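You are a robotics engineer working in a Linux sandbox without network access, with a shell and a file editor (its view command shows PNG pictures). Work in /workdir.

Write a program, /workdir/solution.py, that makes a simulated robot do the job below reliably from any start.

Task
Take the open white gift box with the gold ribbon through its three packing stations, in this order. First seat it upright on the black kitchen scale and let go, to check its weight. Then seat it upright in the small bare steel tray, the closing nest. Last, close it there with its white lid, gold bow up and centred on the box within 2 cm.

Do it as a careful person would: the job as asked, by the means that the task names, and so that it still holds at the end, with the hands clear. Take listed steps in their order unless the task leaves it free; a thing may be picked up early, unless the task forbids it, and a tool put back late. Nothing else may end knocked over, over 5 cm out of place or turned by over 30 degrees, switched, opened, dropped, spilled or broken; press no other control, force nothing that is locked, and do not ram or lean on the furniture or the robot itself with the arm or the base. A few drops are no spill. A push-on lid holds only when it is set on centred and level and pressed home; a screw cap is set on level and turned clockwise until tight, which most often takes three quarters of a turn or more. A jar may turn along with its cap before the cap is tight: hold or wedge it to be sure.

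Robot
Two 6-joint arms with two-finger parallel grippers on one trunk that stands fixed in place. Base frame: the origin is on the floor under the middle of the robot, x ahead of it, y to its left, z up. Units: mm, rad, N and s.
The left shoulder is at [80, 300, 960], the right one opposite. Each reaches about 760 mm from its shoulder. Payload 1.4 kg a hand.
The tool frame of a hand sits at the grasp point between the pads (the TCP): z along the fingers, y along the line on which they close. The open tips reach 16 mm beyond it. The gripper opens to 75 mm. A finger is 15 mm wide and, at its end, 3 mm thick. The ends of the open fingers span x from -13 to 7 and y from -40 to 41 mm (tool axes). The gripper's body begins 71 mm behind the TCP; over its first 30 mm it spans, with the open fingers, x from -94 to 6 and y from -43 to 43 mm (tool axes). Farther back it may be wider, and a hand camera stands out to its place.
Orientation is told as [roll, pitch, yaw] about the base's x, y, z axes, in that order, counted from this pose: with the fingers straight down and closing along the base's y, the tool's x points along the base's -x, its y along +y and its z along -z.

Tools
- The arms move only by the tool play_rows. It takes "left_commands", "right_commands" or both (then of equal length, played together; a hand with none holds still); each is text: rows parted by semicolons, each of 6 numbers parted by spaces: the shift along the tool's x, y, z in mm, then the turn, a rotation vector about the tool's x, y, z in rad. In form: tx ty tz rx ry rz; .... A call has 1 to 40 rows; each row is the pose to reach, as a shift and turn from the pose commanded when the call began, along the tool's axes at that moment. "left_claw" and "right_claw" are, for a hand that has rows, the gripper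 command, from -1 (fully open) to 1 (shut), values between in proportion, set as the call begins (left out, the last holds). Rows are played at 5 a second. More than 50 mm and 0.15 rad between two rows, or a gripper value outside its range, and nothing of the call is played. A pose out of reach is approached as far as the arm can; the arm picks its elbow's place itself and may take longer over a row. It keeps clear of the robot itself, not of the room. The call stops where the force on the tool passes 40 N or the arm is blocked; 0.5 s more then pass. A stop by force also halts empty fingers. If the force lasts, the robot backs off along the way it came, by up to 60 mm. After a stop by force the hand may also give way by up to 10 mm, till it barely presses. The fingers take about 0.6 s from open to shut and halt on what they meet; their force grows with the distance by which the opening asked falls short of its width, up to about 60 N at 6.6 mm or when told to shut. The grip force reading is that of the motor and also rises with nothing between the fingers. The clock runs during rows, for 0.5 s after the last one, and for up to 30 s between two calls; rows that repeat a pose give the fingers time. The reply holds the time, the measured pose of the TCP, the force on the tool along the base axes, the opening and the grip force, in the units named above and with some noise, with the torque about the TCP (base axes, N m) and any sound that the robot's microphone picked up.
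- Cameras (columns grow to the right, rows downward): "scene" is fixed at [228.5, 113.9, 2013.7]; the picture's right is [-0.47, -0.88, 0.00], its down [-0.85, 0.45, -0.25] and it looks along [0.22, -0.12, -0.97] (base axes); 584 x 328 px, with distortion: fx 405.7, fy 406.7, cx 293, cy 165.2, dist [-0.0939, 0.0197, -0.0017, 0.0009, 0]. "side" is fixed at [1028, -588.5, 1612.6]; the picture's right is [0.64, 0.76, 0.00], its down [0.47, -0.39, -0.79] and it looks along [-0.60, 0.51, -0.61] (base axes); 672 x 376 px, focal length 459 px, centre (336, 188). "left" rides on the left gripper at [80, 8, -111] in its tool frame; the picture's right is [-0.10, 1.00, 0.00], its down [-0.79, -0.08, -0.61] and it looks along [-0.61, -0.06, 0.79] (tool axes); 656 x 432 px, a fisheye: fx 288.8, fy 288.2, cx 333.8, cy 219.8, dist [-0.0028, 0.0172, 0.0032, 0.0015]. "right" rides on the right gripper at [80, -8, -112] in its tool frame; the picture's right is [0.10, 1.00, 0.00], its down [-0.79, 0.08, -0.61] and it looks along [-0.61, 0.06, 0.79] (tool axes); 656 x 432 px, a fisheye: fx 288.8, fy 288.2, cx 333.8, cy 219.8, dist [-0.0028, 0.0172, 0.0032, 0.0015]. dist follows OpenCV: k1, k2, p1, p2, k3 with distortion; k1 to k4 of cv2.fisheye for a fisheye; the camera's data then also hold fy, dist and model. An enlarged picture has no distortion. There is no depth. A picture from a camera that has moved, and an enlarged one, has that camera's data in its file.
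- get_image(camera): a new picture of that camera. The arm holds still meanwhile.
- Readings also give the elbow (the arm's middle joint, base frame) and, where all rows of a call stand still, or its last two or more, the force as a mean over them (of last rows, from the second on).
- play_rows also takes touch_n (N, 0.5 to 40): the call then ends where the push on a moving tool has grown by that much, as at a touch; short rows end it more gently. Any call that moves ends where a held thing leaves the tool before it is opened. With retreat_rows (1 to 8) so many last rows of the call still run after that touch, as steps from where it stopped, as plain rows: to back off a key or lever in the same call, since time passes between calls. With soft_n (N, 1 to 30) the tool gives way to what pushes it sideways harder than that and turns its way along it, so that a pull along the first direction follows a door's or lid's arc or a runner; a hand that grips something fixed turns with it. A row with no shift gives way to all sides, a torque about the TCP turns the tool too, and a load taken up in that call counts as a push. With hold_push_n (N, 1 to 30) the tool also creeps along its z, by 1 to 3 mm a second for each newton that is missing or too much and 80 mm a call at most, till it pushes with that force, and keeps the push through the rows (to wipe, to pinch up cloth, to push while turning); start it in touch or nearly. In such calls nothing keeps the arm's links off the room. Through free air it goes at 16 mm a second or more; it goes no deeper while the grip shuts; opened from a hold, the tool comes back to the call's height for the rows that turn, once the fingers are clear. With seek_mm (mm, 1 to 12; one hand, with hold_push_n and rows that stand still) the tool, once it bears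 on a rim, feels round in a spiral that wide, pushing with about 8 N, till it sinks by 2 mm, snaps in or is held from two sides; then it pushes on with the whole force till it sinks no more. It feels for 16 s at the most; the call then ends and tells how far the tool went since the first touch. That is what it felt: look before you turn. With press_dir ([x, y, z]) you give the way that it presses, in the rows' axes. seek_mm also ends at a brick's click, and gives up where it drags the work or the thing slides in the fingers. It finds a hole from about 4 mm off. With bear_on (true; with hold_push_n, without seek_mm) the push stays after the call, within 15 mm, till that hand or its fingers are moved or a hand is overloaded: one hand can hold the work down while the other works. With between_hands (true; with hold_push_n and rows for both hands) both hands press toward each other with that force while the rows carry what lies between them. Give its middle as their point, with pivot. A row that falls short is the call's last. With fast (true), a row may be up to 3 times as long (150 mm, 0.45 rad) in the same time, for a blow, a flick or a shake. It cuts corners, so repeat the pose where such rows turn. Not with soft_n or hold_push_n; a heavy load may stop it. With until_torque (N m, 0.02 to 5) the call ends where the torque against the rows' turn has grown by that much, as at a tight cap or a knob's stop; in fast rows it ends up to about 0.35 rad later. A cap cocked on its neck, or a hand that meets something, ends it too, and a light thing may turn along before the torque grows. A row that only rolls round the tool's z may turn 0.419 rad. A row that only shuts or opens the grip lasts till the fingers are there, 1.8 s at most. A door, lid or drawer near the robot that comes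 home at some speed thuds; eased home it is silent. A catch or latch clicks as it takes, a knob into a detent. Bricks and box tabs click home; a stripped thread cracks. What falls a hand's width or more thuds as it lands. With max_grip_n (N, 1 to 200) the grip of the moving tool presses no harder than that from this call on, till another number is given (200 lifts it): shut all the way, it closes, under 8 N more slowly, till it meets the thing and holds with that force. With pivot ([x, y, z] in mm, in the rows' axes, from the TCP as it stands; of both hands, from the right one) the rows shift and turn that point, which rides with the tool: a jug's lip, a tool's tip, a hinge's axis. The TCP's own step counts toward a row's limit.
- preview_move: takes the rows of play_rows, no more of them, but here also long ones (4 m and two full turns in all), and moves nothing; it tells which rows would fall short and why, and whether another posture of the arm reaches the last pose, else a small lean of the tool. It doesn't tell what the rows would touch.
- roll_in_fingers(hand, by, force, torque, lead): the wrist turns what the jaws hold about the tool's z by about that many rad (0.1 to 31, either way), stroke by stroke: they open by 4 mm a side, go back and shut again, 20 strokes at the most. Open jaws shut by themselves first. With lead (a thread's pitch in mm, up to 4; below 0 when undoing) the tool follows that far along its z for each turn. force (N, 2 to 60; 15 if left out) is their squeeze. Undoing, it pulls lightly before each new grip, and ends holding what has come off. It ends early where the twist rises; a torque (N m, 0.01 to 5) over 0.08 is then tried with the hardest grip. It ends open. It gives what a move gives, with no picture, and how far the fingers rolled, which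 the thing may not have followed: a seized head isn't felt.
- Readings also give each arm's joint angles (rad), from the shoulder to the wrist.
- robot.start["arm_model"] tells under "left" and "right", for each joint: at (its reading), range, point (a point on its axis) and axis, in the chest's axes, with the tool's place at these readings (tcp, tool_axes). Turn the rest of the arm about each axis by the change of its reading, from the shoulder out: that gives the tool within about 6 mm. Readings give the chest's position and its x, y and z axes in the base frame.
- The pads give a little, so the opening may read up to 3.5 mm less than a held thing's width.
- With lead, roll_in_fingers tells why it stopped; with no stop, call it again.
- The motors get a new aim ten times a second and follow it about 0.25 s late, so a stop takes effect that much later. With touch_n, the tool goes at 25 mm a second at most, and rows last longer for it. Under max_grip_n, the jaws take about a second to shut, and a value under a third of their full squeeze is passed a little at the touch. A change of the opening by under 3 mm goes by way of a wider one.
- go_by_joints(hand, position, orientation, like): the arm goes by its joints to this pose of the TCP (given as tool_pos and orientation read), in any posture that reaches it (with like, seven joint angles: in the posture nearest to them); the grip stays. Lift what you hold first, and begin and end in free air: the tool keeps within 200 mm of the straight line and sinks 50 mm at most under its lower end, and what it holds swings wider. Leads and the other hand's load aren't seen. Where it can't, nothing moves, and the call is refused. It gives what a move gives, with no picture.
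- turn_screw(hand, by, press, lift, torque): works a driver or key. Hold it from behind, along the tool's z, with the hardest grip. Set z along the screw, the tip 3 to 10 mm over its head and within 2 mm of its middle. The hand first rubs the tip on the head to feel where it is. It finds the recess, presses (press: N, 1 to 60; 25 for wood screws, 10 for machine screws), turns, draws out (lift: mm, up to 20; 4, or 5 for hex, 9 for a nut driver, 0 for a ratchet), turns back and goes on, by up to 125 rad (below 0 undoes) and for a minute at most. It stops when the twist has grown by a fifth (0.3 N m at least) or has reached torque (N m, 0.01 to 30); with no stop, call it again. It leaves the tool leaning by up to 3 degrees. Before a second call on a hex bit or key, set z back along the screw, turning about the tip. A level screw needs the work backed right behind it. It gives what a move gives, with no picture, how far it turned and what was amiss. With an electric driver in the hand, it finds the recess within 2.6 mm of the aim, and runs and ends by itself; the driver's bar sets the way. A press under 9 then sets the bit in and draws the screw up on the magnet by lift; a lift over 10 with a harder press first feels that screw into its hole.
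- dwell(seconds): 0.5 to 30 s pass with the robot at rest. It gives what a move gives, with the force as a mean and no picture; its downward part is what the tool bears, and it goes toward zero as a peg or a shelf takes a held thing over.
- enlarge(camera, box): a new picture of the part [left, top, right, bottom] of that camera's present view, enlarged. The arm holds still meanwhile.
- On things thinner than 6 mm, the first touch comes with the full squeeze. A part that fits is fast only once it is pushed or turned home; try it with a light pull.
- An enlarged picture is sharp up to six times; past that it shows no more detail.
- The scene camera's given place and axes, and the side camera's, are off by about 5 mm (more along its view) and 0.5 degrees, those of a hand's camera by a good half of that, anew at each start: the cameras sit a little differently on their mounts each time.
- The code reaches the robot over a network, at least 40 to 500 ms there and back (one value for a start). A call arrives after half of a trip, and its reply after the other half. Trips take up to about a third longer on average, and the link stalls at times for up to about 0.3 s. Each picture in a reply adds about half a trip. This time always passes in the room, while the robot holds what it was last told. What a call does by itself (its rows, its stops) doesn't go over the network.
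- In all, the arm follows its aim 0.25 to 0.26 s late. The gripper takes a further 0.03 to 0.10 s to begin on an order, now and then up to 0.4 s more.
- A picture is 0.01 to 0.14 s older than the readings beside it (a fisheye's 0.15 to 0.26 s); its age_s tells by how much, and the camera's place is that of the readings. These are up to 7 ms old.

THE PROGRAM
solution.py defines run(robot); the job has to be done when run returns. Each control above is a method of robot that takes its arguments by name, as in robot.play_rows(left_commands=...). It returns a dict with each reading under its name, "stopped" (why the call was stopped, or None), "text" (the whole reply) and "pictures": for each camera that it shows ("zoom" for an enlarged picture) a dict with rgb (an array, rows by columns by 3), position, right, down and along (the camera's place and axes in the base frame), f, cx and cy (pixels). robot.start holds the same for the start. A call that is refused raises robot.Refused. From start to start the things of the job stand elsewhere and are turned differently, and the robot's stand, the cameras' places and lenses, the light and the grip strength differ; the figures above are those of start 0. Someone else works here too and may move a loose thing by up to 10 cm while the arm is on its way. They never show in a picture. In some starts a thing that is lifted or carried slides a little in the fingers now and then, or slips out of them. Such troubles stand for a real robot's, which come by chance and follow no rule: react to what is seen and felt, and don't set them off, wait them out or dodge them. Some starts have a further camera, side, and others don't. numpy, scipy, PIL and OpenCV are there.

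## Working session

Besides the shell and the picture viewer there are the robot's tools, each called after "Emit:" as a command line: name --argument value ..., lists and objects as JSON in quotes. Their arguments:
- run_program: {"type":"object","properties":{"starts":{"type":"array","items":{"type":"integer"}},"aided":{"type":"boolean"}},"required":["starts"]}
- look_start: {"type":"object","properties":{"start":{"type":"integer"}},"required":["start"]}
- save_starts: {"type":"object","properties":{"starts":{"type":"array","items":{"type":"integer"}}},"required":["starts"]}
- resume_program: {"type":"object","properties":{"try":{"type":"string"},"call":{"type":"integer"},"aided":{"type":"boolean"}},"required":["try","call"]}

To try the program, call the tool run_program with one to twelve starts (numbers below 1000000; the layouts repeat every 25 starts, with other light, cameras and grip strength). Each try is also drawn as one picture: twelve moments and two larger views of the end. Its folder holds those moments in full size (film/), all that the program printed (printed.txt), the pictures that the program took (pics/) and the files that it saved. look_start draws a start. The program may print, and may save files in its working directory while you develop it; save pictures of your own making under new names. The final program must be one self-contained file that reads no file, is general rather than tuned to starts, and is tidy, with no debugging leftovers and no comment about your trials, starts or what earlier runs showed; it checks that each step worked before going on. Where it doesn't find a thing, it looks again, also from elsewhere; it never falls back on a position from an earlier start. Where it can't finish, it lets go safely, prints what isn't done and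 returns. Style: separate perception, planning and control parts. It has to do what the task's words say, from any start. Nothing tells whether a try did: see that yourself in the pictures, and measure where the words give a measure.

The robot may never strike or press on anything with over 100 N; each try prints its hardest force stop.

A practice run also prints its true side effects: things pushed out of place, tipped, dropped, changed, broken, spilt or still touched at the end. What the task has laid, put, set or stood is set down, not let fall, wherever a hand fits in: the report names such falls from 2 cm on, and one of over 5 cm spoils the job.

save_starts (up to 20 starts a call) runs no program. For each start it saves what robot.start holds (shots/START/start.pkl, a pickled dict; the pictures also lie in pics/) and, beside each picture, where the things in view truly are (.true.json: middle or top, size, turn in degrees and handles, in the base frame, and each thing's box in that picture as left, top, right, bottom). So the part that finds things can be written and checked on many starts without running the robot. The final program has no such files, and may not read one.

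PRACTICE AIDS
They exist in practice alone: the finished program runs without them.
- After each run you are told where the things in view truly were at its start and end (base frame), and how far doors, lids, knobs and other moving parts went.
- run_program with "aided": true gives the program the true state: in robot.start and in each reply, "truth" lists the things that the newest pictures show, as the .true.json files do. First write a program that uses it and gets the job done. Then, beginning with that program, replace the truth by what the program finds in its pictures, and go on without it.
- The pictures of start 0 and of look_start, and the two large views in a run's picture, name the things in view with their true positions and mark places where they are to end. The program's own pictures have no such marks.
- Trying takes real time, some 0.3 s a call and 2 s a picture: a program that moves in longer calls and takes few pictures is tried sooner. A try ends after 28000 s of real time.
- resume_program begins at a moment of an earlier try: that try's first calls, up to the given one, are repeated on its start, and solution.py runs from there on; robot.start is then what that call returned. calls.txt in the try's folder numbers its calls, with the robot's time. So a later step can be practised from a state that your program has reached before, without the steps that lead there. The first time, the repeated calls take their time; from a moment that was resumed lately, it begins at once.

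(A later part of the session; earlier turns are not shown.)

View /workdir/v/ov0.png

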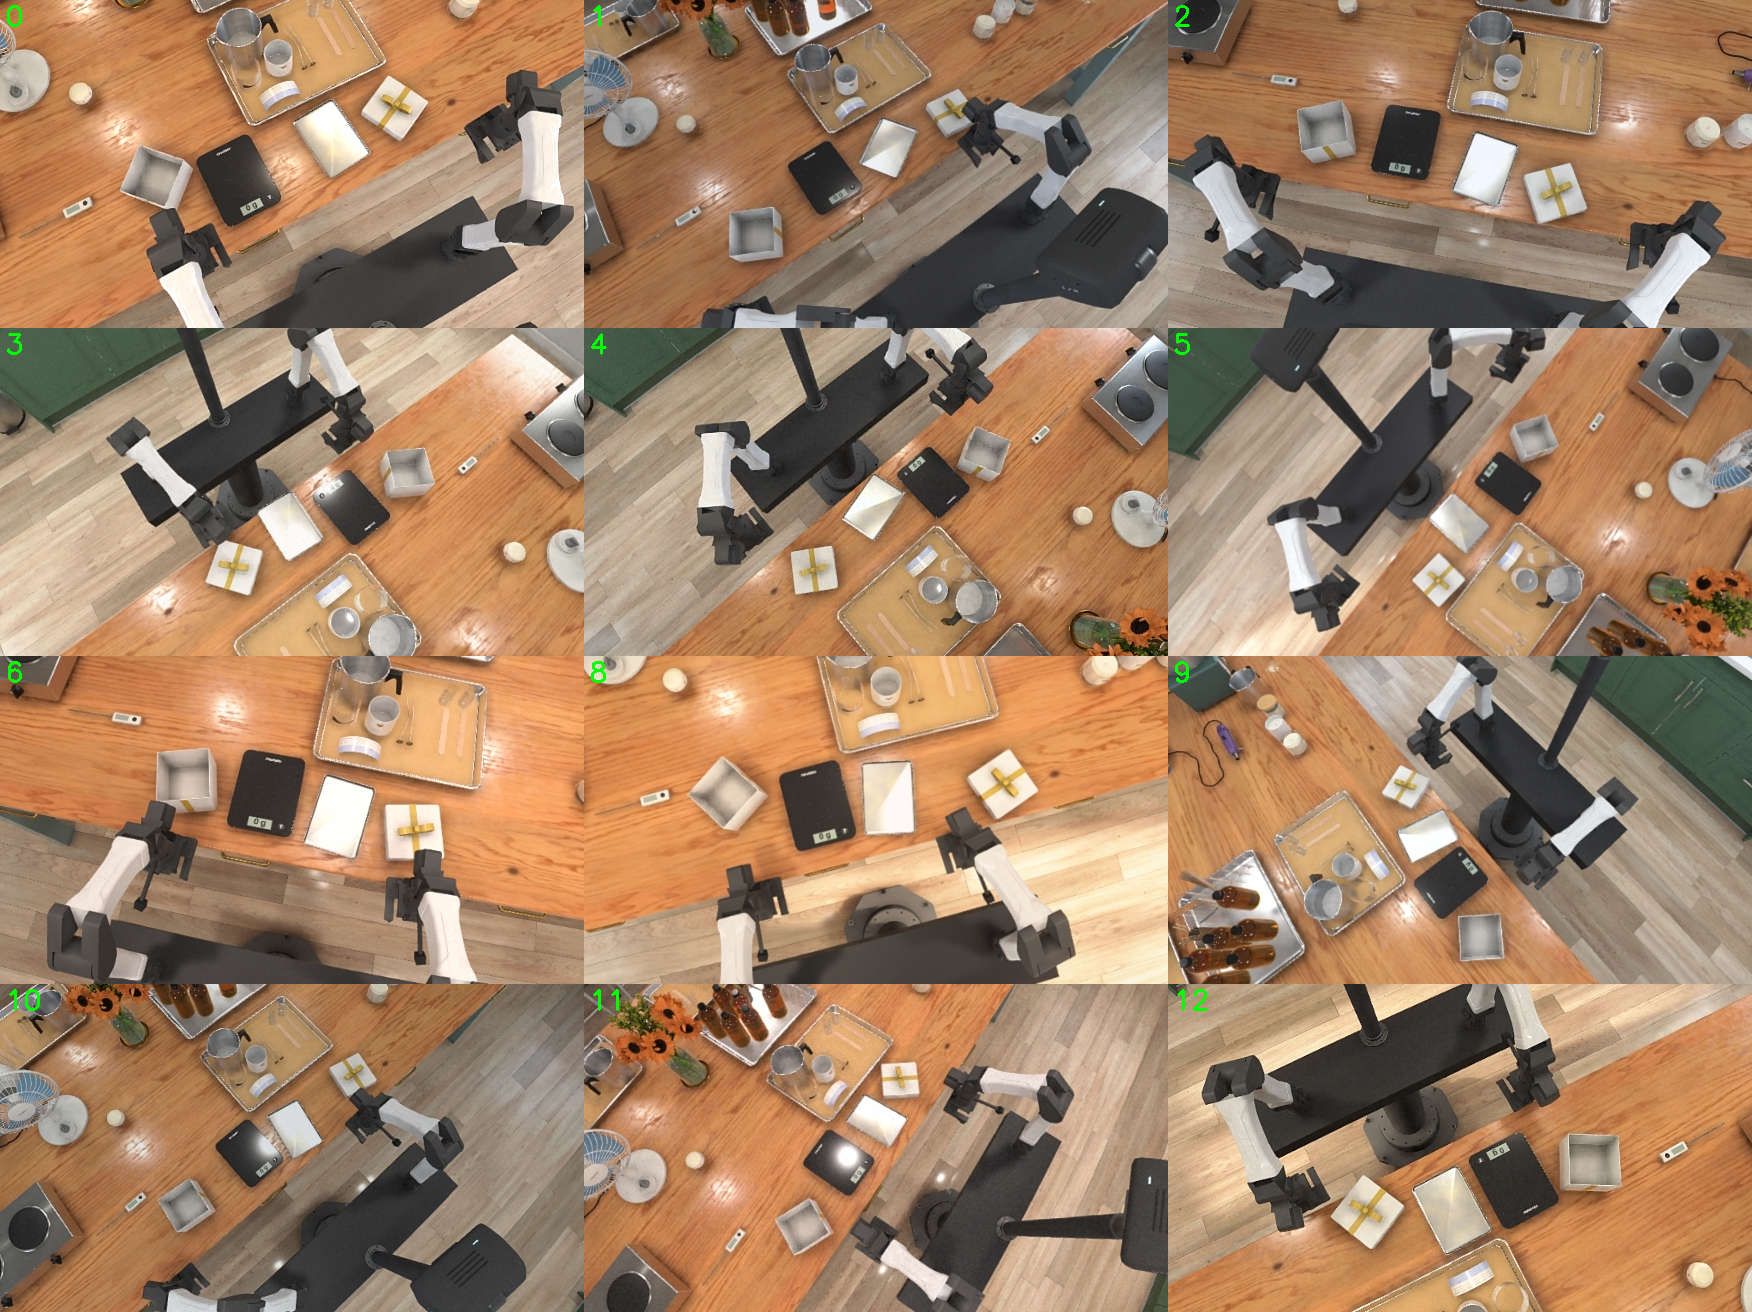

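View /workdir/v/ov1.png

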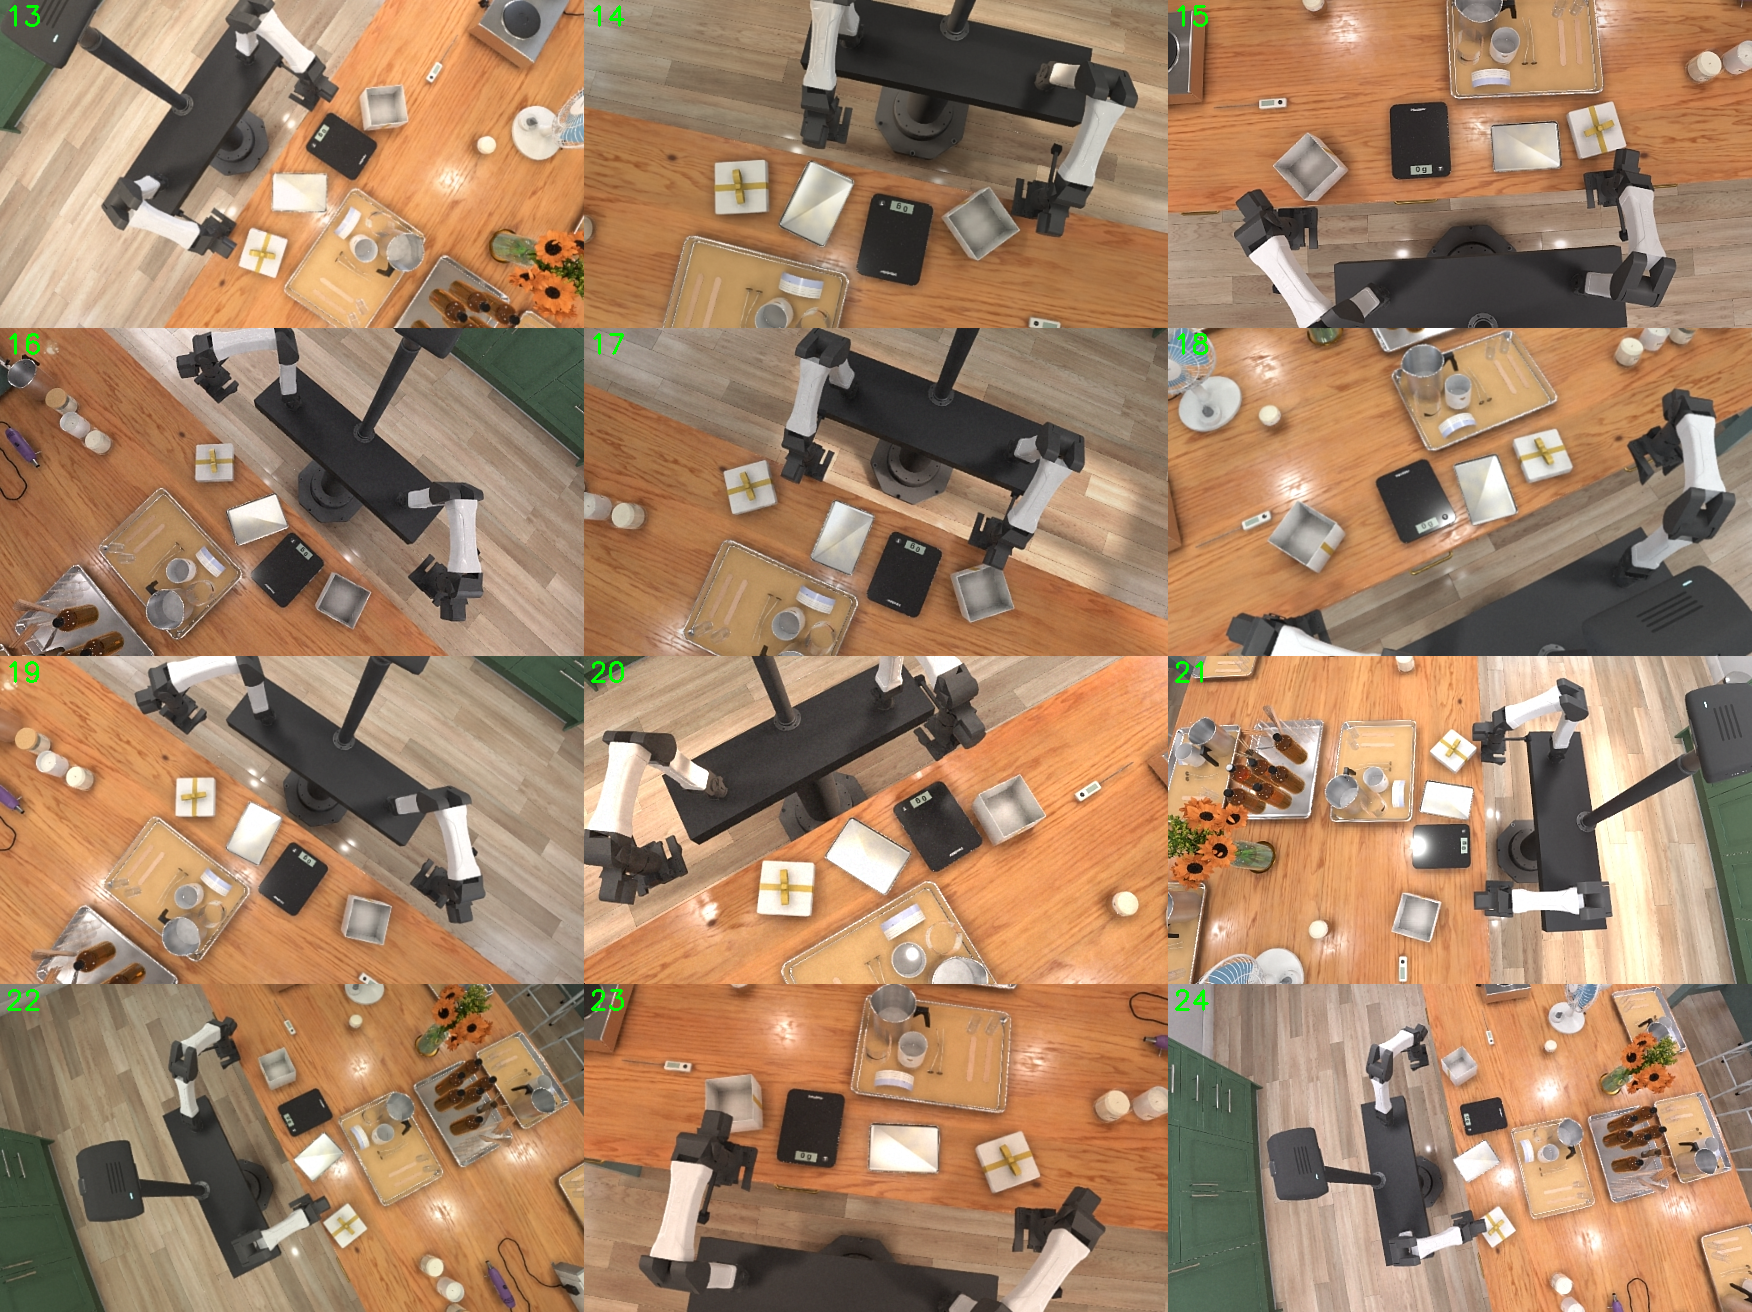

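```bash
cd /workdir; cat > solution.py <<'E'
import numpy as np, pickle
def run(robot):
    T=robot.start['truth']
    print(T)
    import json
    for cam in ('scene','side'):
        r=robot.get_image(camera=cam)
        print(r['text'])
        print(r.keys())
        tr=r['truth']
        print(type(tr), tr if cam=='scene' else '')
        things=tr['things'] if isinstance(tr,dict) and 'things' in tr else tr
        for t in things:
            if t['name'] in('gift box','box lid','drip tray','kitchen scale') and 'box' in t:
                b=t['box']
                if isinstance(b,dict): b=b[cam]
                z=robot.enlarge(camera=cam,box=[b[0]-8,b[1]-8,b[2]+8,b[3]+8])
                print(t['name'],b,z['text'],{k:(v if k!='rgb' else v.shape) for k,v in z['pictures']['zoom'].items()})
E
```

```text
(no output)
```

Emit:
run_program --starts '[0]' --aided true

```text
start 0: the program ran to its end; ended at 0 s after 2 calls; force stops 0; side effects: none; picture: runs/003_start0/film.png
truly, at the start (base frame, mm): gift box middle [603.0, 342.0, 958.0], turned 44.0 degrees; kitchen scale pan top [528.0, 150.0, 928.0], turned -90.0 degrees; drip tray top [497.0, -140.0, 912.0], turned -176.0 degrees; box lid middle [489.0, -341.0, 936.0], turned -155.0 degrees; kitchen scale tare button middle [424.0, 95.0, 929.0], slid to -0.0 (shut 0.0, open 2.0); kitchen scale middle [510.0, 150.0, 919.0], turned -90.0 degrees; label drawer middle [537.0, 180.0, 829.0], slid to 0.0 (shut 0.0, open 300.0); tool drawer middle [537.0, -580.0, 829.0], slid to 0.0 (shut 0.0, open 300.0); drip tray middle [497.0, -137.0, 915.0], turned -176.0 degrees
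truly, at the end (base frame, mm): gift box middle [603.0, 342.0, 958.0], turned 44.0 degrees; kitchen scale pan top [528.0, 150.0, 928.0], turned -90.0 degrees; drip tray top [497.0, -140.0, 912.0], turned -176.0 degrees; box lid middle [489.0, -341.0, 936.0], turned -155.0 degrees; kitchen scale tare button middle [424.0, 95.0, 929.0], slid to -0.0 (shut 0.0, open 2.0); kitchen scale middle [510.0, 150.0, 919.0], turned -90.0 degrees; label drawer middle [537.0, 180.0, 829.0], slid to 0.0 (shut 0.0, open 300.0); tool drawer middle [537.0, -580.0, 829.0], slid to 0.0 (shut 0.0, open 300.0); drip tray middle [497.0, -137.0, 915.0], turned -176.0 degrees
truly, parts that move: kitchen scale tare button slides from 0 (shut) to 2 (open) mm: -0 at the start, -0 to -0 on the way, -0 at the end; label drawer slides from 0 (shut) to 300 (open) mm: 0 at the start, 0 to 0 on the way, 0 at the end; tool drawer slides from 0 (shut) to 300 (open) mm: 0 at the start, 0 to 0 on the way, 0 at the end
912.0], 'size': [180.0, 128.0], 'yaw': -176.0}, {'name': 'box lid', 'centre': [489.0, -341.0, 936.0], 'size': [139.0, 139.0, 52.0], 'yaw': -155.0, 'tilt': 0, 'foot_top_z': [910.0, 962.0]}, {'name': 'kitchen scale tare button', 'centre': [424.0, 95.0, 929.0], 'handles': [[424.0, 95.0, 931.0]], 'moves': 'slides', 'axis': [0.0, 0.0, -1.0], 'now': -0.0, 'shut_open': [0.0, 2.0]}, {'name': 'kitchen scale', 'centre': [510.0, 150.0, 919.0], 'size': [170.0, 220.0, 18.0], 'yaw': -90.0, 'tilt': 0, 'foot_top_z': [910.0, 928.0]}, {'name': 'label drawer', 'centre': [537.0, 180.0, 829.0], 'handles': [[336.0, 180.0, 836.0]], 'moves': 'slides', 'axis': [-1.0, 0.0, 0.0], 'now': 0.0, 'shut_open': [0.0, 300.0]}, {'name': 'tool drawer', 'centre': [537.0, -580.0, 829.0], 'handles': [[336.0, -580.0, 836.0]], 'moves':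 'slides', 'axis': [-1.0, 0.0, 0.0], 'now': 0.0, 'shut_open': [0.0, 300.0]}, {'name': 'drip tray', 'centre': [497.0, -137.0, 915.0], 'size': [200.0, 140.0, 11.0], 'yaw': -176.0, 'tilt': 0, 'foot_top_z': [910.0, 921.0]}]
taken
dict_keys(['stopped', 'text', 'taken', 'truth', 'pictures'])
<class 'list'> [{'name': 'gift box', 'centre': [603.0, 342.0, 958.0], 'size': [131.0, 131.0, 97.0], 'yaw': 44.0, 'tilt': 0, 'foot_top_z': [910.0, 1007.0]}, {'name': 'kitchen scale pan', 'top': [528.0, 150.0, 928.0], 'size': [146.0, 140.0], 'yaw': -90.0}, {'name': 'drip tray', 'top': [497.0, -140.0, 912.0], 'size': [180.0, 128.0], 'yaw': -176.0}, {'name': 'box lid', 'centre': [489.0, -341.0, 936.0], 'size': [139.0, 139.0, 52.0], 'yaw': -155.0, 'tilt': 0, 'foot_top_z': [910.0, 962.0]}, {'name': 'kitchen scale tare button', 'centre': [424.0, 95.0, 929.0], 'handles': [[424.0, 95.0, 931.0]], 'moves': 'slides', 'axis': [0.0, 0.0, -1.0], 'now': -0.0, 'shut_open': [0.0, 2.0]}, {'name': 'kitchen scale', 'centre': [510.0, 150.0, 919.0], 'size': [170.0, 220.0, 18.0], 'yaw': -90.0, 'tilt': 0, 'foot_top_z': [910.0, 928.0]}, {'name': 'label drawer', 'centre': [537.0, 180.0, 829.0], 'handles': [[336.0, 180.0, 836.0]], 'moves': 'slides', 'axis': [-1.0, 0.0, 0.0], 'now': 0.0, 'shut_open': [0.0, 300.0]}, {'name': 'tool drawer', 'centre': [537.0, -580.0, 829.0], 'handles': [[336.0, -580.0, 836.0]], 'moves': 'slides', 'axis': [-1.0, 0.0, 0.0], 'now': 0.0, 'shut_open': [0.0, 300.0]}, {'name': 'drip tray', 'centre': [497.0, -137.0, 915.0], 'size': [200.0, 140.0, 11.0], 'yaw': -176.0, 'tilt': 0, 'foot_top_z': [910.0, 921.0]}]
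taken
dict_keys(['stopped', 'text', 'taken', 'truth', 'pictures'])
<class 'list'>
```

```bash
cd /workdir; cat > solution.py <<'E'
import numpy as np, pickle
def proj(p,P):
    d=np.asarray(P,float)-p['position']
    x=d@p['right']/(d@p['along']); y=d@p['down']/(d@p['along'])
    if p.get('model')=='radial':
        k1,k2,p1,p2,k3=p['dist']; r2=x*x+y*y; s=1+k1*r2+k2*r2*r2
        x,y=x*s,y*s
    return p['cx']+p['f']*x,p['cy']+p['f']*y
def run(robot):
    T=robot.start['truth']
    for cam in ('scene','side'):
        p=robot.start['pictures'][cam]
        for t in T:
            if t['name'] in('gift box','box lid','drip tray','kitchen scale') and 'centre' in t:
                u,v=proj(p,t['centre'])
                h=52 if cam=='scene' else 62
                z=robot.enlarge(camera=cam,box=[int(u-h),int(v-h),int(u+h),int(v+h)])
                print(t['name'],u,v,z['text'],{k:(v if k!='rgb' else v.shape) for k,v in z['pictures']['zoom'].items()})
    p=robot.start['pictures']['scene']
    for b in ([100,50,400,250],[200,100,260,130],[0,0,584,328],[100.5,50.5,150.25,200]):
        try:
            z=robot.enlarge(camera='scene',box=b)
            print(b,z['text'],{k:(v if k!='rgb' else v.shape) for k,v in z['pictures']['zoom'].items()})
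        except robot.Refused as e: print(b,e)
    for b in ([230,130,430,330],[0,0,656,432]):
        try:
            z=robot.enlarge(camera='right',box=b)
            print(b,z['text'],{k:(v if k!='rgb' else v.shape) for k,v in z['pictures']['zoom'].items()})
        except robot.Refused as e: print(b,e)
    r=robot.dwell(seconds=0.5)
    print(r['text'], r.keys())
E
```

```text
(no output)
```

Emit:
run_program --starts '[0]' --aided true

```text
start 0: the program ran to its end; ended at 2 s after 15 calls; force stops 0; side effects: none; picture: runs/004_start0/film.png
truly, at the start (base frame, mm): gift box middle [603.0, 342.0, 958.0], turned 44.0 degrees; kitchen scale pan top [528.0, 150.0, 928.0], turned -90.0 degrees; drip tray top [497.0, -140.0, 912.0], turned -176.0 degrees; box lid middle [489.0, -341.0, 936.0], turned -155.0 degrees; kitchen scale tare button middle [424.0, 95.0, 929.0], slid to -0.0 (shut 0.0, open 2.0); kitchen scale middle [510.0, 150.0, 919.0], turned -90.0 degrees; label drawer middle [537.0, 180.0, 829.0], slid to 0.0 (shut 0.0, open 300.0); tool drawer middle [537.0, -580.0, 829.0], slid to 0.0 (shut 0.0, open 300.0); drip tray middle [497.0, -137.0, 915.0], turned -176.0 degrees
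truly, at the end (base frame, mm): gift box middle [603.0, 342.0, 958.0], turned 44.0 degrees; kitchen scale pan top [528.0, 150.0, 928.0], turned -90.0 degrees; drip tray top [497.0, -140.0, 912.0], turned -176.0 degrees; box lid middle [489.0, -341.0, 936.0], turned -155.0 degrees; kitchen scale tare button middle [424.0, 95.0, 929.0], slid to -0.0 (shut 0.0, open 2.0); kitchen scale middle [510.0, 150.0, 919.0], turned -90.0 degrees; label drawer middle [537.0, 180.0, 829.0], slid to 0.0 (shut 0.0, open 300.0); tool drawer middle [537.0, -580.0, 829.0], slid to 0.0 (shut 0.0, open 300.0); drip tray middle [497.0, -137.0, 915.0], turned -176.0 degrees
truly, parts that move: kitchen scale tare button slides from 0 (shut) to 2 (open) mm: -0 at the start, -0 to -0 on the way, -0 at the end; label drawer slides from 0 (shut) to 300 (open) mm: 0 at the start, 0 to 0 on the way, 0 at the end; tool drawer slides from 0 (shut) to 300 (open) mm: 0 at the start, 0 to 0 on the way, 0 at the end; thermometer key slides from 0 (shut) to 2 (open) mm: -0 at the start, -0 to -0 on the way, -0 at the end
[0, 0, 584, 328] 0.94 times; it has an f, cx and cy of its own {'position': array([ 228.5,  113.9, 2013.7]), 'right': array([-0.47  , -0.8827,  0.    ]), 'down': array([-0.8539,  0.4547, -0.2531]), 'along': array([ 0.2234, -0.119 , -0.9674]), 'f': 380.5, 'cx': 293.7, 'cy': 164.0, 'age_s': 0.043, 'rgb': (327, 584, 3)}
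[100.5, 50.5, 150.25, 200] 2.14 times; it has an f, cx and cy of its own {'position': array([ 228.5,  113.9, 2013.7]), 'right': array([-0.47  , -0.8827,  0.    ]), 'down': array([-0.8539,  0.4547, -0.2531]), 'along': array([ 0.2234, -0.119 , -0.9674]), 'f': 867.0, 'cx': 658.3, 'cy': 251.0, 'age_s': 0.033, 'rgb': (327, 584, 3)}
[230, 130, 430, 330] 2.99 times; it has an f, cx and cy of its own {'position': array([ 157.5, -468.9, 1145.4]), 'right': array([-8.960e-02,  9.959e-01,  4.000e-04]), 'down': array([0.7839, 0.0702, 0.6169]), 'along': array([ 0.6144,  0.0556, -0.7871]), 'f': 862.2, 'cx': 341.5, 'cy': 291.6, 'age_s': 0.234, 'rgb': (656, 656, 3)}
[0, 0, 656, 432] 0.53 times; it has an f, cx and cy of its own {'position': array([ 157.5, -468.9, 1145.4]), 'right': array([-8.960e-02,  9.959e-01,  4.000e-04]), 'down': array([0.7839, 0.0702, 0.6169]), 'along': array([ 0.6144,  0.0556, -0.7871]), 'f': 152.9, 'cx': 327.8, 'cy': 327.8, 'age_s': 0.234, 'rgb': (656, 656, 3)}
time: 2.4
left_tool_pos: [306.4, 302.0, 1033.1]
left_orientation: [0.003, -0.003, 0.0]
left_contact_force: [0.1, -0.3, -0.6]
left_mean force: [-0.1, -0.1, 0.19]
left_moment: [0.01, 0.0, 0.0]
left_width: 75.1
left_grasp_force: 0.0
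left_joint angles: [-0.005, 0.084, 0.0, 1.525, 1.527, 1.574, -0.005]
left_elbow: [102.0, 300.0, 1223.0]
right_tool_pos: [237.8, -461.3, 1034.0]
right_orientation: [0.001, -0.005, -0.007]
right_contact_force: [-0.2, 0.0, -1.2]
right_mean force: [0.1, -0.06, 0.11]
right_moment: [-0.02, -0.02, 0.03]
right_width: 75.1
right_grasp_force: 0.1
right_joint angles: [-0.632, 0.024, 0.0, 1.585, 1.529, 1.566, -0.625]
right_elbow: [81.2, -315.9, 1224.2]
chest position: [0.0, 0.1, 959.8]
chest axes: [[1.0, 0.0, 0.0], [0.0, 1.0, 0.0], [0.0, 0.0, 1.0]] dict_keys(['stopped', 'text', 'time', 'left_tool_pos', 'left_orientation', 'left_contact_force', 'left_mean force', 'left_moment', 'left_width', 'left_grasp_force', 'left_joint angles', 'left_elbow', 'right_tool_pos', 'right_orientation', 'right_contact_force', 'right_mean force', 'right_moment', 'right_width', 'right_grasp_force', 'right_joint angles', 'right_elbow', 'chest position', 'chest axes', 'truth', 'pictures'])
```

```bash
cd /workdir; ls runs/004_start0 runs/004_start0/pics; cut -c1-420 runs/004_start0/printed.txt | head -11; cat runs/004_start0/calls.txt
cat > dev/mont.py <<'E'
import sys,cv2,numpy as np
def mont(ims,cols,out,h=None):
    ims=[cv2.imread(i) if isinstance(i,str) else i for i in ims]
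    if h: ims=[cv2.resize(i,(int(i.shape[1]*h/i.shape[0]),h),interpolation=cv2.INTER_AREA if h<i.shape[0] else cv2.INTER_CUBIC) for i in ims]
    H=max(i.shape[0] for i in ims);W=max(i.shape[1] for i in ims)
    rows=(len(ims)+cols-1)//cols
    M=np.zeros((rows*H,cols*W,3),np.uint8)
    for k,i in enumerate(ims): M[k//cols*H:k//cols*H+i.shape[0],k%cols*W:k%cols*W+i.shape[1]]=i
    cv2.imwrite(out,M)
if __name__=='__main__':
    mont(sys.argv[4:],int(sys.argv[2]),sys.argv[1],int(sys.argv[3]) or None)
E
python3 dev/mont.py v/m.png 2 0 $(ls runs/004_start0/pics/*zoom*.png | head -8)
```

```text
runs/004_start0:
calls.txt
film
film.png
pics
printed.txt
solution.py

runs/004_start0/pics:
000_left.json
000_left.png
000_right.json
000_right.png
000_scene.json
000_scene.png
000_side.json
000_side.png
001_zoom.json
001_zoom.png
002_zoom.json
002_zoom.png
003_zoom.json
003_zoom.png
004_zoom.json
004_zoom.png
005_zoom.json
005_zoom.png
006_zoom.json
006_zoom.png
007_zoom.json
007_zoom.png
008_zoom.json
008_zoom.png
009_zoom.json
009_zoom.png
010_zoom.json
010_zoom.png
011_zoom.json
011_zoom.png
012_zoom.json
012_zoom.png
013_zoom.json
013_zoom.png
014_zoom.json
014_zoom.png
gift box 152.57836375129935 184.2260388469753 3.08 times; it has an f, cx and cy of its own {'position': array([ 228.5,  113.9, 2013.7]), 'right': array([-0.47  , -0.8827,  0.    ]), 'down': array([-0.8539,  0.4547, -0.2531]), 'along': array([ 0.2234, -0.119 , -0.9674]), 'f': 1248.2, 'cx': 734.3, 'cy': 103.5, 'age_s': 0.023, 'rgb': (327, 584, 3)}
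box lid 390.35064777190524 110.60718783186428 3.10 times; it has an f, cx and cy of its own {'position': array([ 228.5,  113.9, 2013.7]), 'right': array([-0.47  , -0.8827,  0.    ]), 'down': array([-0.8539,  0.4547, -0.2531]), 'along': array([ 0.2234, -0.119 , -0.9674]), 'f': 1257.4, 'cx': -12.9, 'cy': 336.8, 'age_s': 0.047, 'rgb': (327, 584, 3)}
kitchen scale 233.5374081501132 184.43659866209987 3.12 times; it has an f, cx and cy of its own {'position': array([ 228.5,  113.9, 2013.7]), 'right': array([-0.47  , -0.8827,  0.    ]), 'down': array([-0.8539,  0.4547, -0.2531]), 'along': array([ 0.2234, -0.119 , -0.9674]), 'f': 1266.7, 'cx': 481.2, 'cy': 103.9, 'age_s': 0.047, 'rgb': (327, 584, 3)}
drip tray 326.50024337714035 142.24796426971412 3.14 times; it has an f, cx and cy of its own {'position': array([ 228.5,  113.9, 2013.7]), 'right': array([-0.47  , -0.8827,  0.    ]), 'down': array([-0.8539,  0.4547, -0.2531]), 'along': array([ 0.2234, -0.119 , -0.9674]), 'f': 1272.9, 'cx': 187.6, 'cy': 236.6, 'age_s': 0.027, 'rgb': (327, 584, 3)}
gift box 513.553792734491 168.62969310296575 3.03 times; it has an f, cx and cy of its own {'position': array([1028. , -588.5, 1612.6]), 'right': array([0.6443, 0.7648, 0.    ]), 'down': array([ 0.4678, -0.3942, -0.7911]), 'along': array([-0.605 ,  0.5097, -0.6117]), 'f': 1391.9, 'cx': -200.7, 'cy': 248.6, 'age_s': 0.038, 'rgb': (376, 672, 3)}
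box lid 252.27360255045835 286.33170268155186 3.03 times; it has an f, cx and cy of its own {'position': array([1028. , -588.5, 1612.6]), 'right': array([0.6443, 0.7648, 0.    ]), 'down': array([ 0.4678, -0.3942, -0.7911]), 'along': array([-0.605 ,  0.5097, -0.6117]), 'f': 1391.9, 'cx': 590.7, 'cy': -109.2, 'age_s': 0.038, 'rgb': (376, 672, 3)}
kitchen scale 431.19557188861467 194.29117723716737 3.03 times; it has an f, cx and cy of its own {'position': array([1028. , -588.5, 1612.6]), 'right': array([0.6443, 0.7648, 0.    ]), 'down': array([ 0.4678, -0.3942, -0.7911]), 'along': array([-0.605 ,  0.5097, -0.6117]), 'f': 1391.9, 'cx': 47.9, 'cy': 169.8, 'age_s': 0.038, 'rgb': (376, 672, 3)}
drip tray 337.49412169822375 246.88838598521895 3.03 times; it has an f, cx and cy of its own {'position': array([1028. , -588.5, 1612.6]), 'right': array([0.6443, 0.7648, 0.    ]), 'down': array([ 0.4678, -0.3942, -0.7911]), 'along': array([-0.605 ,  0.5097, -0.6117]), 'f': 1391.9, 'cx': 333.0, 'cy': 12.1, 'age_s': 0.028, 'rgb': (376, 672, 3)}
[100, 50, 400, 250] 1.60 times; it has an f, cx and cy of its own {'position': array([ 228.5,  113.9, 2013.7]), 'right': array([-0.47  , -0.8827,  0.    ]), 'down': array([-0.8539,  0.4547, -0.2531]), 'along': array([ 0.2234, -0.119 , -0.9674]), 'f': 647.5, 'cx': 364.1, 'cy': 188.3, 'age_s': 0.03, 'rgb': (327, 584, 3)}
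[200, 100, 260, 130] 9.63 times; it has an f, cx and cy of its own {'position': array([ 228.5,  113.9, 2013.7]), 'right': array([-0.47  , -0.8827,  0.    ]), 'down': array([-0.8539,  0.4547, -0.2531]), 'along': array([ 0.2234, -0.119 , -0.9674]), 'f': 3907.1, 'cx': 902.5, 'cy': 648.0, 'age_s': 0.02, 'rgb': (327, 584, 3)}
[0, 0, 584, 328] 0.94 times; it has an f, cx and cy of its own {'position': array([ 228.5,  113.9, 2013.7]), 'right': array([-0.47  , -0.8827,  0.    ]), 'down': array([-0.8539,  0.4547, -0.2531]), 'along': array([ 0.2234, -0.119 , -0.9674]), 'f': 380.5, 'cx': 293.7, 'cy': 164.0, 'age_s': 0.043, 'rgb': (327, 584, 3)}
1 0.1 s enlarge
2 0.2 s enlarge
3 0.3 s enlarge
4 0.3 s enlarge
5 0.4 s enlarge
6 0.5 s enlarge
7 0.6 s enlarge
8 0.7 s enlarge
9 0.8 s enlarge
10 0.9 s enlarge
11 1.0 s enlarge
12 1.1 s enlarge
13 1.2 s enlarge
14 1.3 s enlarge
15 2.4 s dwell
```

View /workdir/v/m.png

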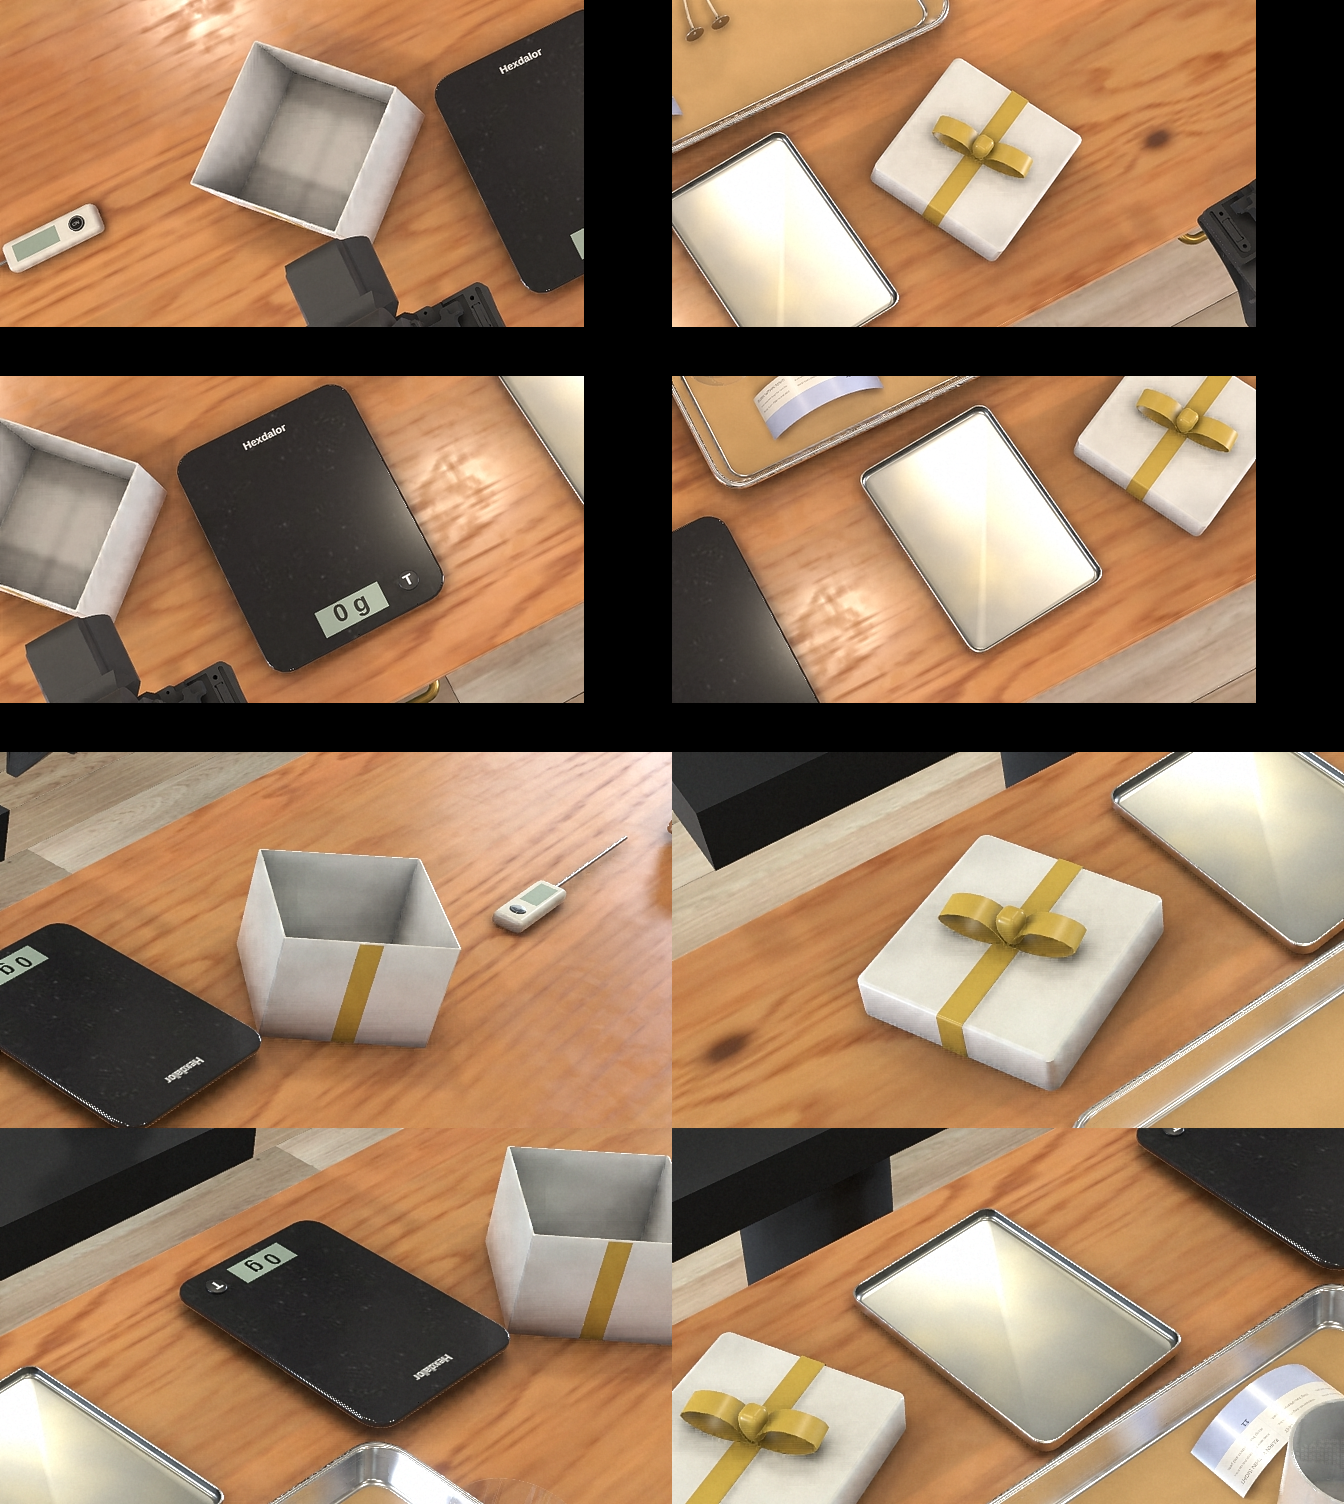

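```bash
cd /workdir; cat > dev/kin.py <<'E'
import numpy as np, pickle
from scipy.spatial.transform import Rotation as Rot
R0=np.diag([-1.,1,-1])
def rv(v): return Rot.from_rotvec(v).as_matrix()
def ori2R(o): return Rot.from_euler('xyz',o).as_matrix()@R0
class Kin:
    def __init__(s,start,hand):
        m=start['arm_model'][hand]; k=[0,1,3,4,5,6]
        s.at=np.array(m['at'])[k]; s.rng=np.array(m['range'])[k]
        s.pt=np.array(m['point'])[k]+start['chest position']; s.ax=np.array(m['axis'])[k]; s.ax/=np.linalg.norm(s.ax,axis=1)[:,None]
        s.tcp=np.array(m['tcp'])+start['chest position']; s.R=np.array(m['tool_axes']).T
        s.R=Rot.from_matrix(s.R).as_matrix()
    def fk(s,q):
        R=np.eye(3);t=np.zeros(3);P=[];A=[]
        for i in range(6):
            P.append(R@s.pt[i]+t);A.append(R@s.ax[i])
            Ri=rv(s.ax[i]*(q[i]-s.at[i]))
            t=R@(s.pt[i]-Ri@s.pt[i])+t;R=R@Ri
        return R@s.tcp+t,R@s.R,np.array(P),np.array(A)
    def ik(s,p,R,q=None):
        if q is None:
            az=np.arctan2(p[1]-s.pt[0][1],p[0]-s.pt[0][0])
            q=np.array([az*s.ax[0][2],0.6,1.5,0.8,1.57,0])
        for _ in range(60):
            t,Rr,P,A=s.fk(q)
            e=np.r_[p-t,200*Rot.from_matrix(R@Rr.T).as_rotvec()]
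            if np.linalg.norm(e)<0.05: break
            J=np.vstack([np.cross(A,t-P).T,200*A.T])
            dq=np.linalg.solve(J.T@J+25*np.eye(6),J.T@e)
            q=np.clip(q+dq*min(1,0.4/np.abs(dq).max()),s.rng[:,0],s.rng[:,1])
        return q,np.linalg.norm(e)
if __name__=='__main__':
    d=pickle.load(open('shots/0/start.pkl','rb'))
    K=Kin(d,'left')
    for s in (1,3,6,14):
        e=pickle.load(open(f'shots/{s}/start.pkl','rb'))
        q=np.array(e['left_joint angles'])[[0,1,3,4,5,6]]
        print(K.fk(q)[0],e['left_tool_pos'],e['left_orientation'],q,np.abs(K.fk(q)[1]-ori2R(e['left_orientation'])).max())
    for z in (950,990,1060):
      for dyaw in (0,30,45,60,90):
        out=[]
        for tilt in (0,10,20,30,40,50,60):
            best=0
            for x in range(400,800,10):
                q,e=K.ik(np.array([x,300,z]),ori2R([0,-np.radians(tilt),np.radians(dyaw)]))
                if e<0.5: best=x-80
            out.append(best)
        print(z,dyaw,out)
    print(K.ik(np.array([560,300,990]),ori2R([0,-0.5,0])))
E
python3 dev/kin.py
```

```text
[249.54288778 596.3554076  892.27721213] [250.0, 596.1, 892.6] [0.012, 0.003, 0.005] [-0.899  0.44   1.637  1.058  1.581 -0.894] 0.0008771250886706748
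[305.77418198 298.23521692 884.62693407] [305.5, 298.4, 884.3] [-0.005, 0.0, -0.007] [ 0.005  0.138  2.065  0.937  1.566 -0.003] 0.0015107148931529093
[305.78136092 300.2894699  884.62651152] [305.9, 300.3, 885.1] [-0.005, -0.002, 0.0] [-0.003  0.138  2.065  0.937  1.566 -0.005] 0.0019774525762476128
[394.00292813 297.13252046 890.83882572] [393.8, 296.9, 891.4] [-0.009, 0.014, -0.01] [ 0.005  0.463  1.611  1.082  1.562 -0.003] 0.0020239358004648725
950 0 [390, 450, 500, 540, 590, 640, 680]
950 30 [400, 450, 490, 530, 570, 610, 650]
950 45 [400, 450, 480, 520, 550, 580, 620]
950 60 [410, 440, 470, 500, 520, 540, 570]
950 90 [430, 430, 430, 420, 400, 350, 0]
990 0 [350, 420, 480, 520, 570, 620, 660]
990 30 [350, 420, 470, 510, 550, 600, 640]
990 45 [360, 410, 460, 500, 530, 570, 600]
990 60 [370, 410, 440, 470, 500, 520, 550]
990 90 [390, 380, 380, 360, 0, 0, 0]
1060 0 [0, 0, 410, 470, 530, 580, 630]
1060 30 [0, 0, 400, 460, 510, 560, 600]
1060 45 [0, 0, 370, 440, 480, 520, 560]
1060 60 [0, 0, 330, 390, 440, 480, 510]
1060 90 [0, 0, 0, 0, 0, 0, 0]
(array([3.03542770e-04, 6.31916564e-01, 9.83120257e-01, 1.02640601e+00,
       1.57093457e+00, 2.48364230e-04]), np.float64(0.0341118309581006))
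```

```bash
cd /workdir; cat > dev/probe_base.py <<'E'
import numpy as np, pickle
from scipy.spatial.transform import Rotation as Rot
R0=np.diag([-1.,1,-1])
def ori2R(o): return Rot.from_euler('xyz',o).as_matrix()@R0
def R2ori(R): return Rot.from_matrix(R@R0).as_euler('xyz')
def toolR(yaw,tilt): return ori2R([0,-np.radians(tilt),np.radians(yaw)])
def proj(p,P):
    d=np.asarray(P,float)-p['position']
    x=d@p['right']/(d@p['along']); y=d@p['down']/(d@p['along'])
    if p.get('model')=='radial':
        k1,k2,p1,p2,k3=p['dist']; r2=x*x+y*y; s=1+k1*r2+k2*r2*r2
        x,y=x*s,y*s
    if p.get('model')=='fisheye':
        r=np.hypot(x,y); s=np.arctan(r)/r; x,y=x*s,y*s
    return p['cx']+p['f']*x,p['cy']+p['f']*y
LOG=[]
class Arm:
    def __init__(s,robot,h):
        s.r=robot;s.h=h;s.last=robot.start
        s.p,s.R=s.meas()
    def meas(s): return np.array(s.last[s.h+'_tool_pos']),ori2R(s.last[s.h+'_orientation'])
    def move(s,p,R=None,step=25,hold=1,claw=None,tag='',**kw):
        p=np.array(p,float); R=s.R if R is None else R
        d=s.R.T@(p-s.p); w=Rot.from_matrix(s.R.T@R).as_rotvec()
        n=int(max(1,np.ceil(np.linalg.norm(d)/step),np.ceil(np.linalg.norm(w)/0.1)))
        rows=[np.r_[d,w]*min(1,(k+1)/n) for k in range(n+hold)]
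        a={s.h+'_commands':';'.join(' '.join(f'{v:.4f}' for v in r) for r in rows)}
        if claw is not None: a[s.h+'_claw']=claw
        s.last=s.r.play_rows(**a,**kw); s.p,s.R=p,R
        s.show(tag); return s.last
    def show(s,tag):
        m,M=s.meas(); L=s.last
        print(tag,s.h,'t',L['time'],'cmd',s.p.round(1),'err',(m-s.p).round(1),np.degrees(Rot.from_matrix(M@s.R.T).as_rotvec()).round(2),'F',L[s.h+'_contact_force'],'w',L[s.h+'_width'],L[s.h+'_grasp_force'],'q',L[s.h+'_joint angles'],'stop',L['stopped'],list(L['pictures']))
        LOG.append((tag,{k:v for k,v in L.items() if k!='pictures'}))
def zoom(robot,cam,P,h,pic=None):
    u,v=proj(pic or robot.start['pictures'][cam],P)
    return robot.enlarge(camera=cam,box=[u-h,v-h,u+h,v+h])
def thing(T,n): return [t for t in T if t['name']==n and 'centre' in t][0]
E
cat dev/probe_base.py > solution.py; cat >> solution.py <<'E'
def run(robot):
    T=robot.start['truth']
    box=thing(T,'gift box'); lid=thing(T,'box lid'); tray=thing(T,'drip tray')
    for cam in ('scene','side'):
        zoom(robot,cam,box['centre'],40); zoom(robot,cam,lid['centre'],40); zoom(robot,cam,tray['centre'],45)
    zoom(robot,'side',np.array(lid['centre'])+[0,0,15],22)
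    L=Arm(robot,'left');R=Arm(robot,'right')
    r=R.move(R.p+[30,60,60],toolR(10,45),tag='up')
    print(r['text'])
    c=np.array(lid['centre']); c[2]=955
    for yaw in (25,-20):
      Rr=toolR(yaw,45)
      for back in (120,60):
        R.move(c-Rr[:,2]*back+[0,0,20],Rr,tag='pre')
        robot.get_image(camera='right')
    Rr=toolR(25,45)
    R.move(c-Rr[:,2]*60,Rr,tag='pre')
    R.move(c-Rr[:,2]*30,Rr,tag='pre')
    robot.get_image(camera='right')
    zoom(robot,'side',c,50); zoom(robot,'scene',c,50)
    L.move(L.p+[30,0,80],toolR(0,45),tag='up')
    c=np.array(box['centre']); c[2]=1050
    Rr=toolR(10,45)
    L.move(c-Rr[:,2]*150,Rr,tag='pre')
    robot.get_image(camera='left')
    L.move(c-Rr[:,2]*60,Rr,tag='pre')
    robot.get_image(camera='left')
    for d in (1,1,1,1,1,-1,-1,-1,-1,-1): L.move(L.p+[0,2*d,0],tag='y')
    for d in (1,1,1,1,1,-1,-1,-1,-1,-1): L.move(L.p+[0,0,2*d],tag='z')
    pickle.dump(LOG,open('log.pkl','wb'))
E
```

```text
(no output)
```

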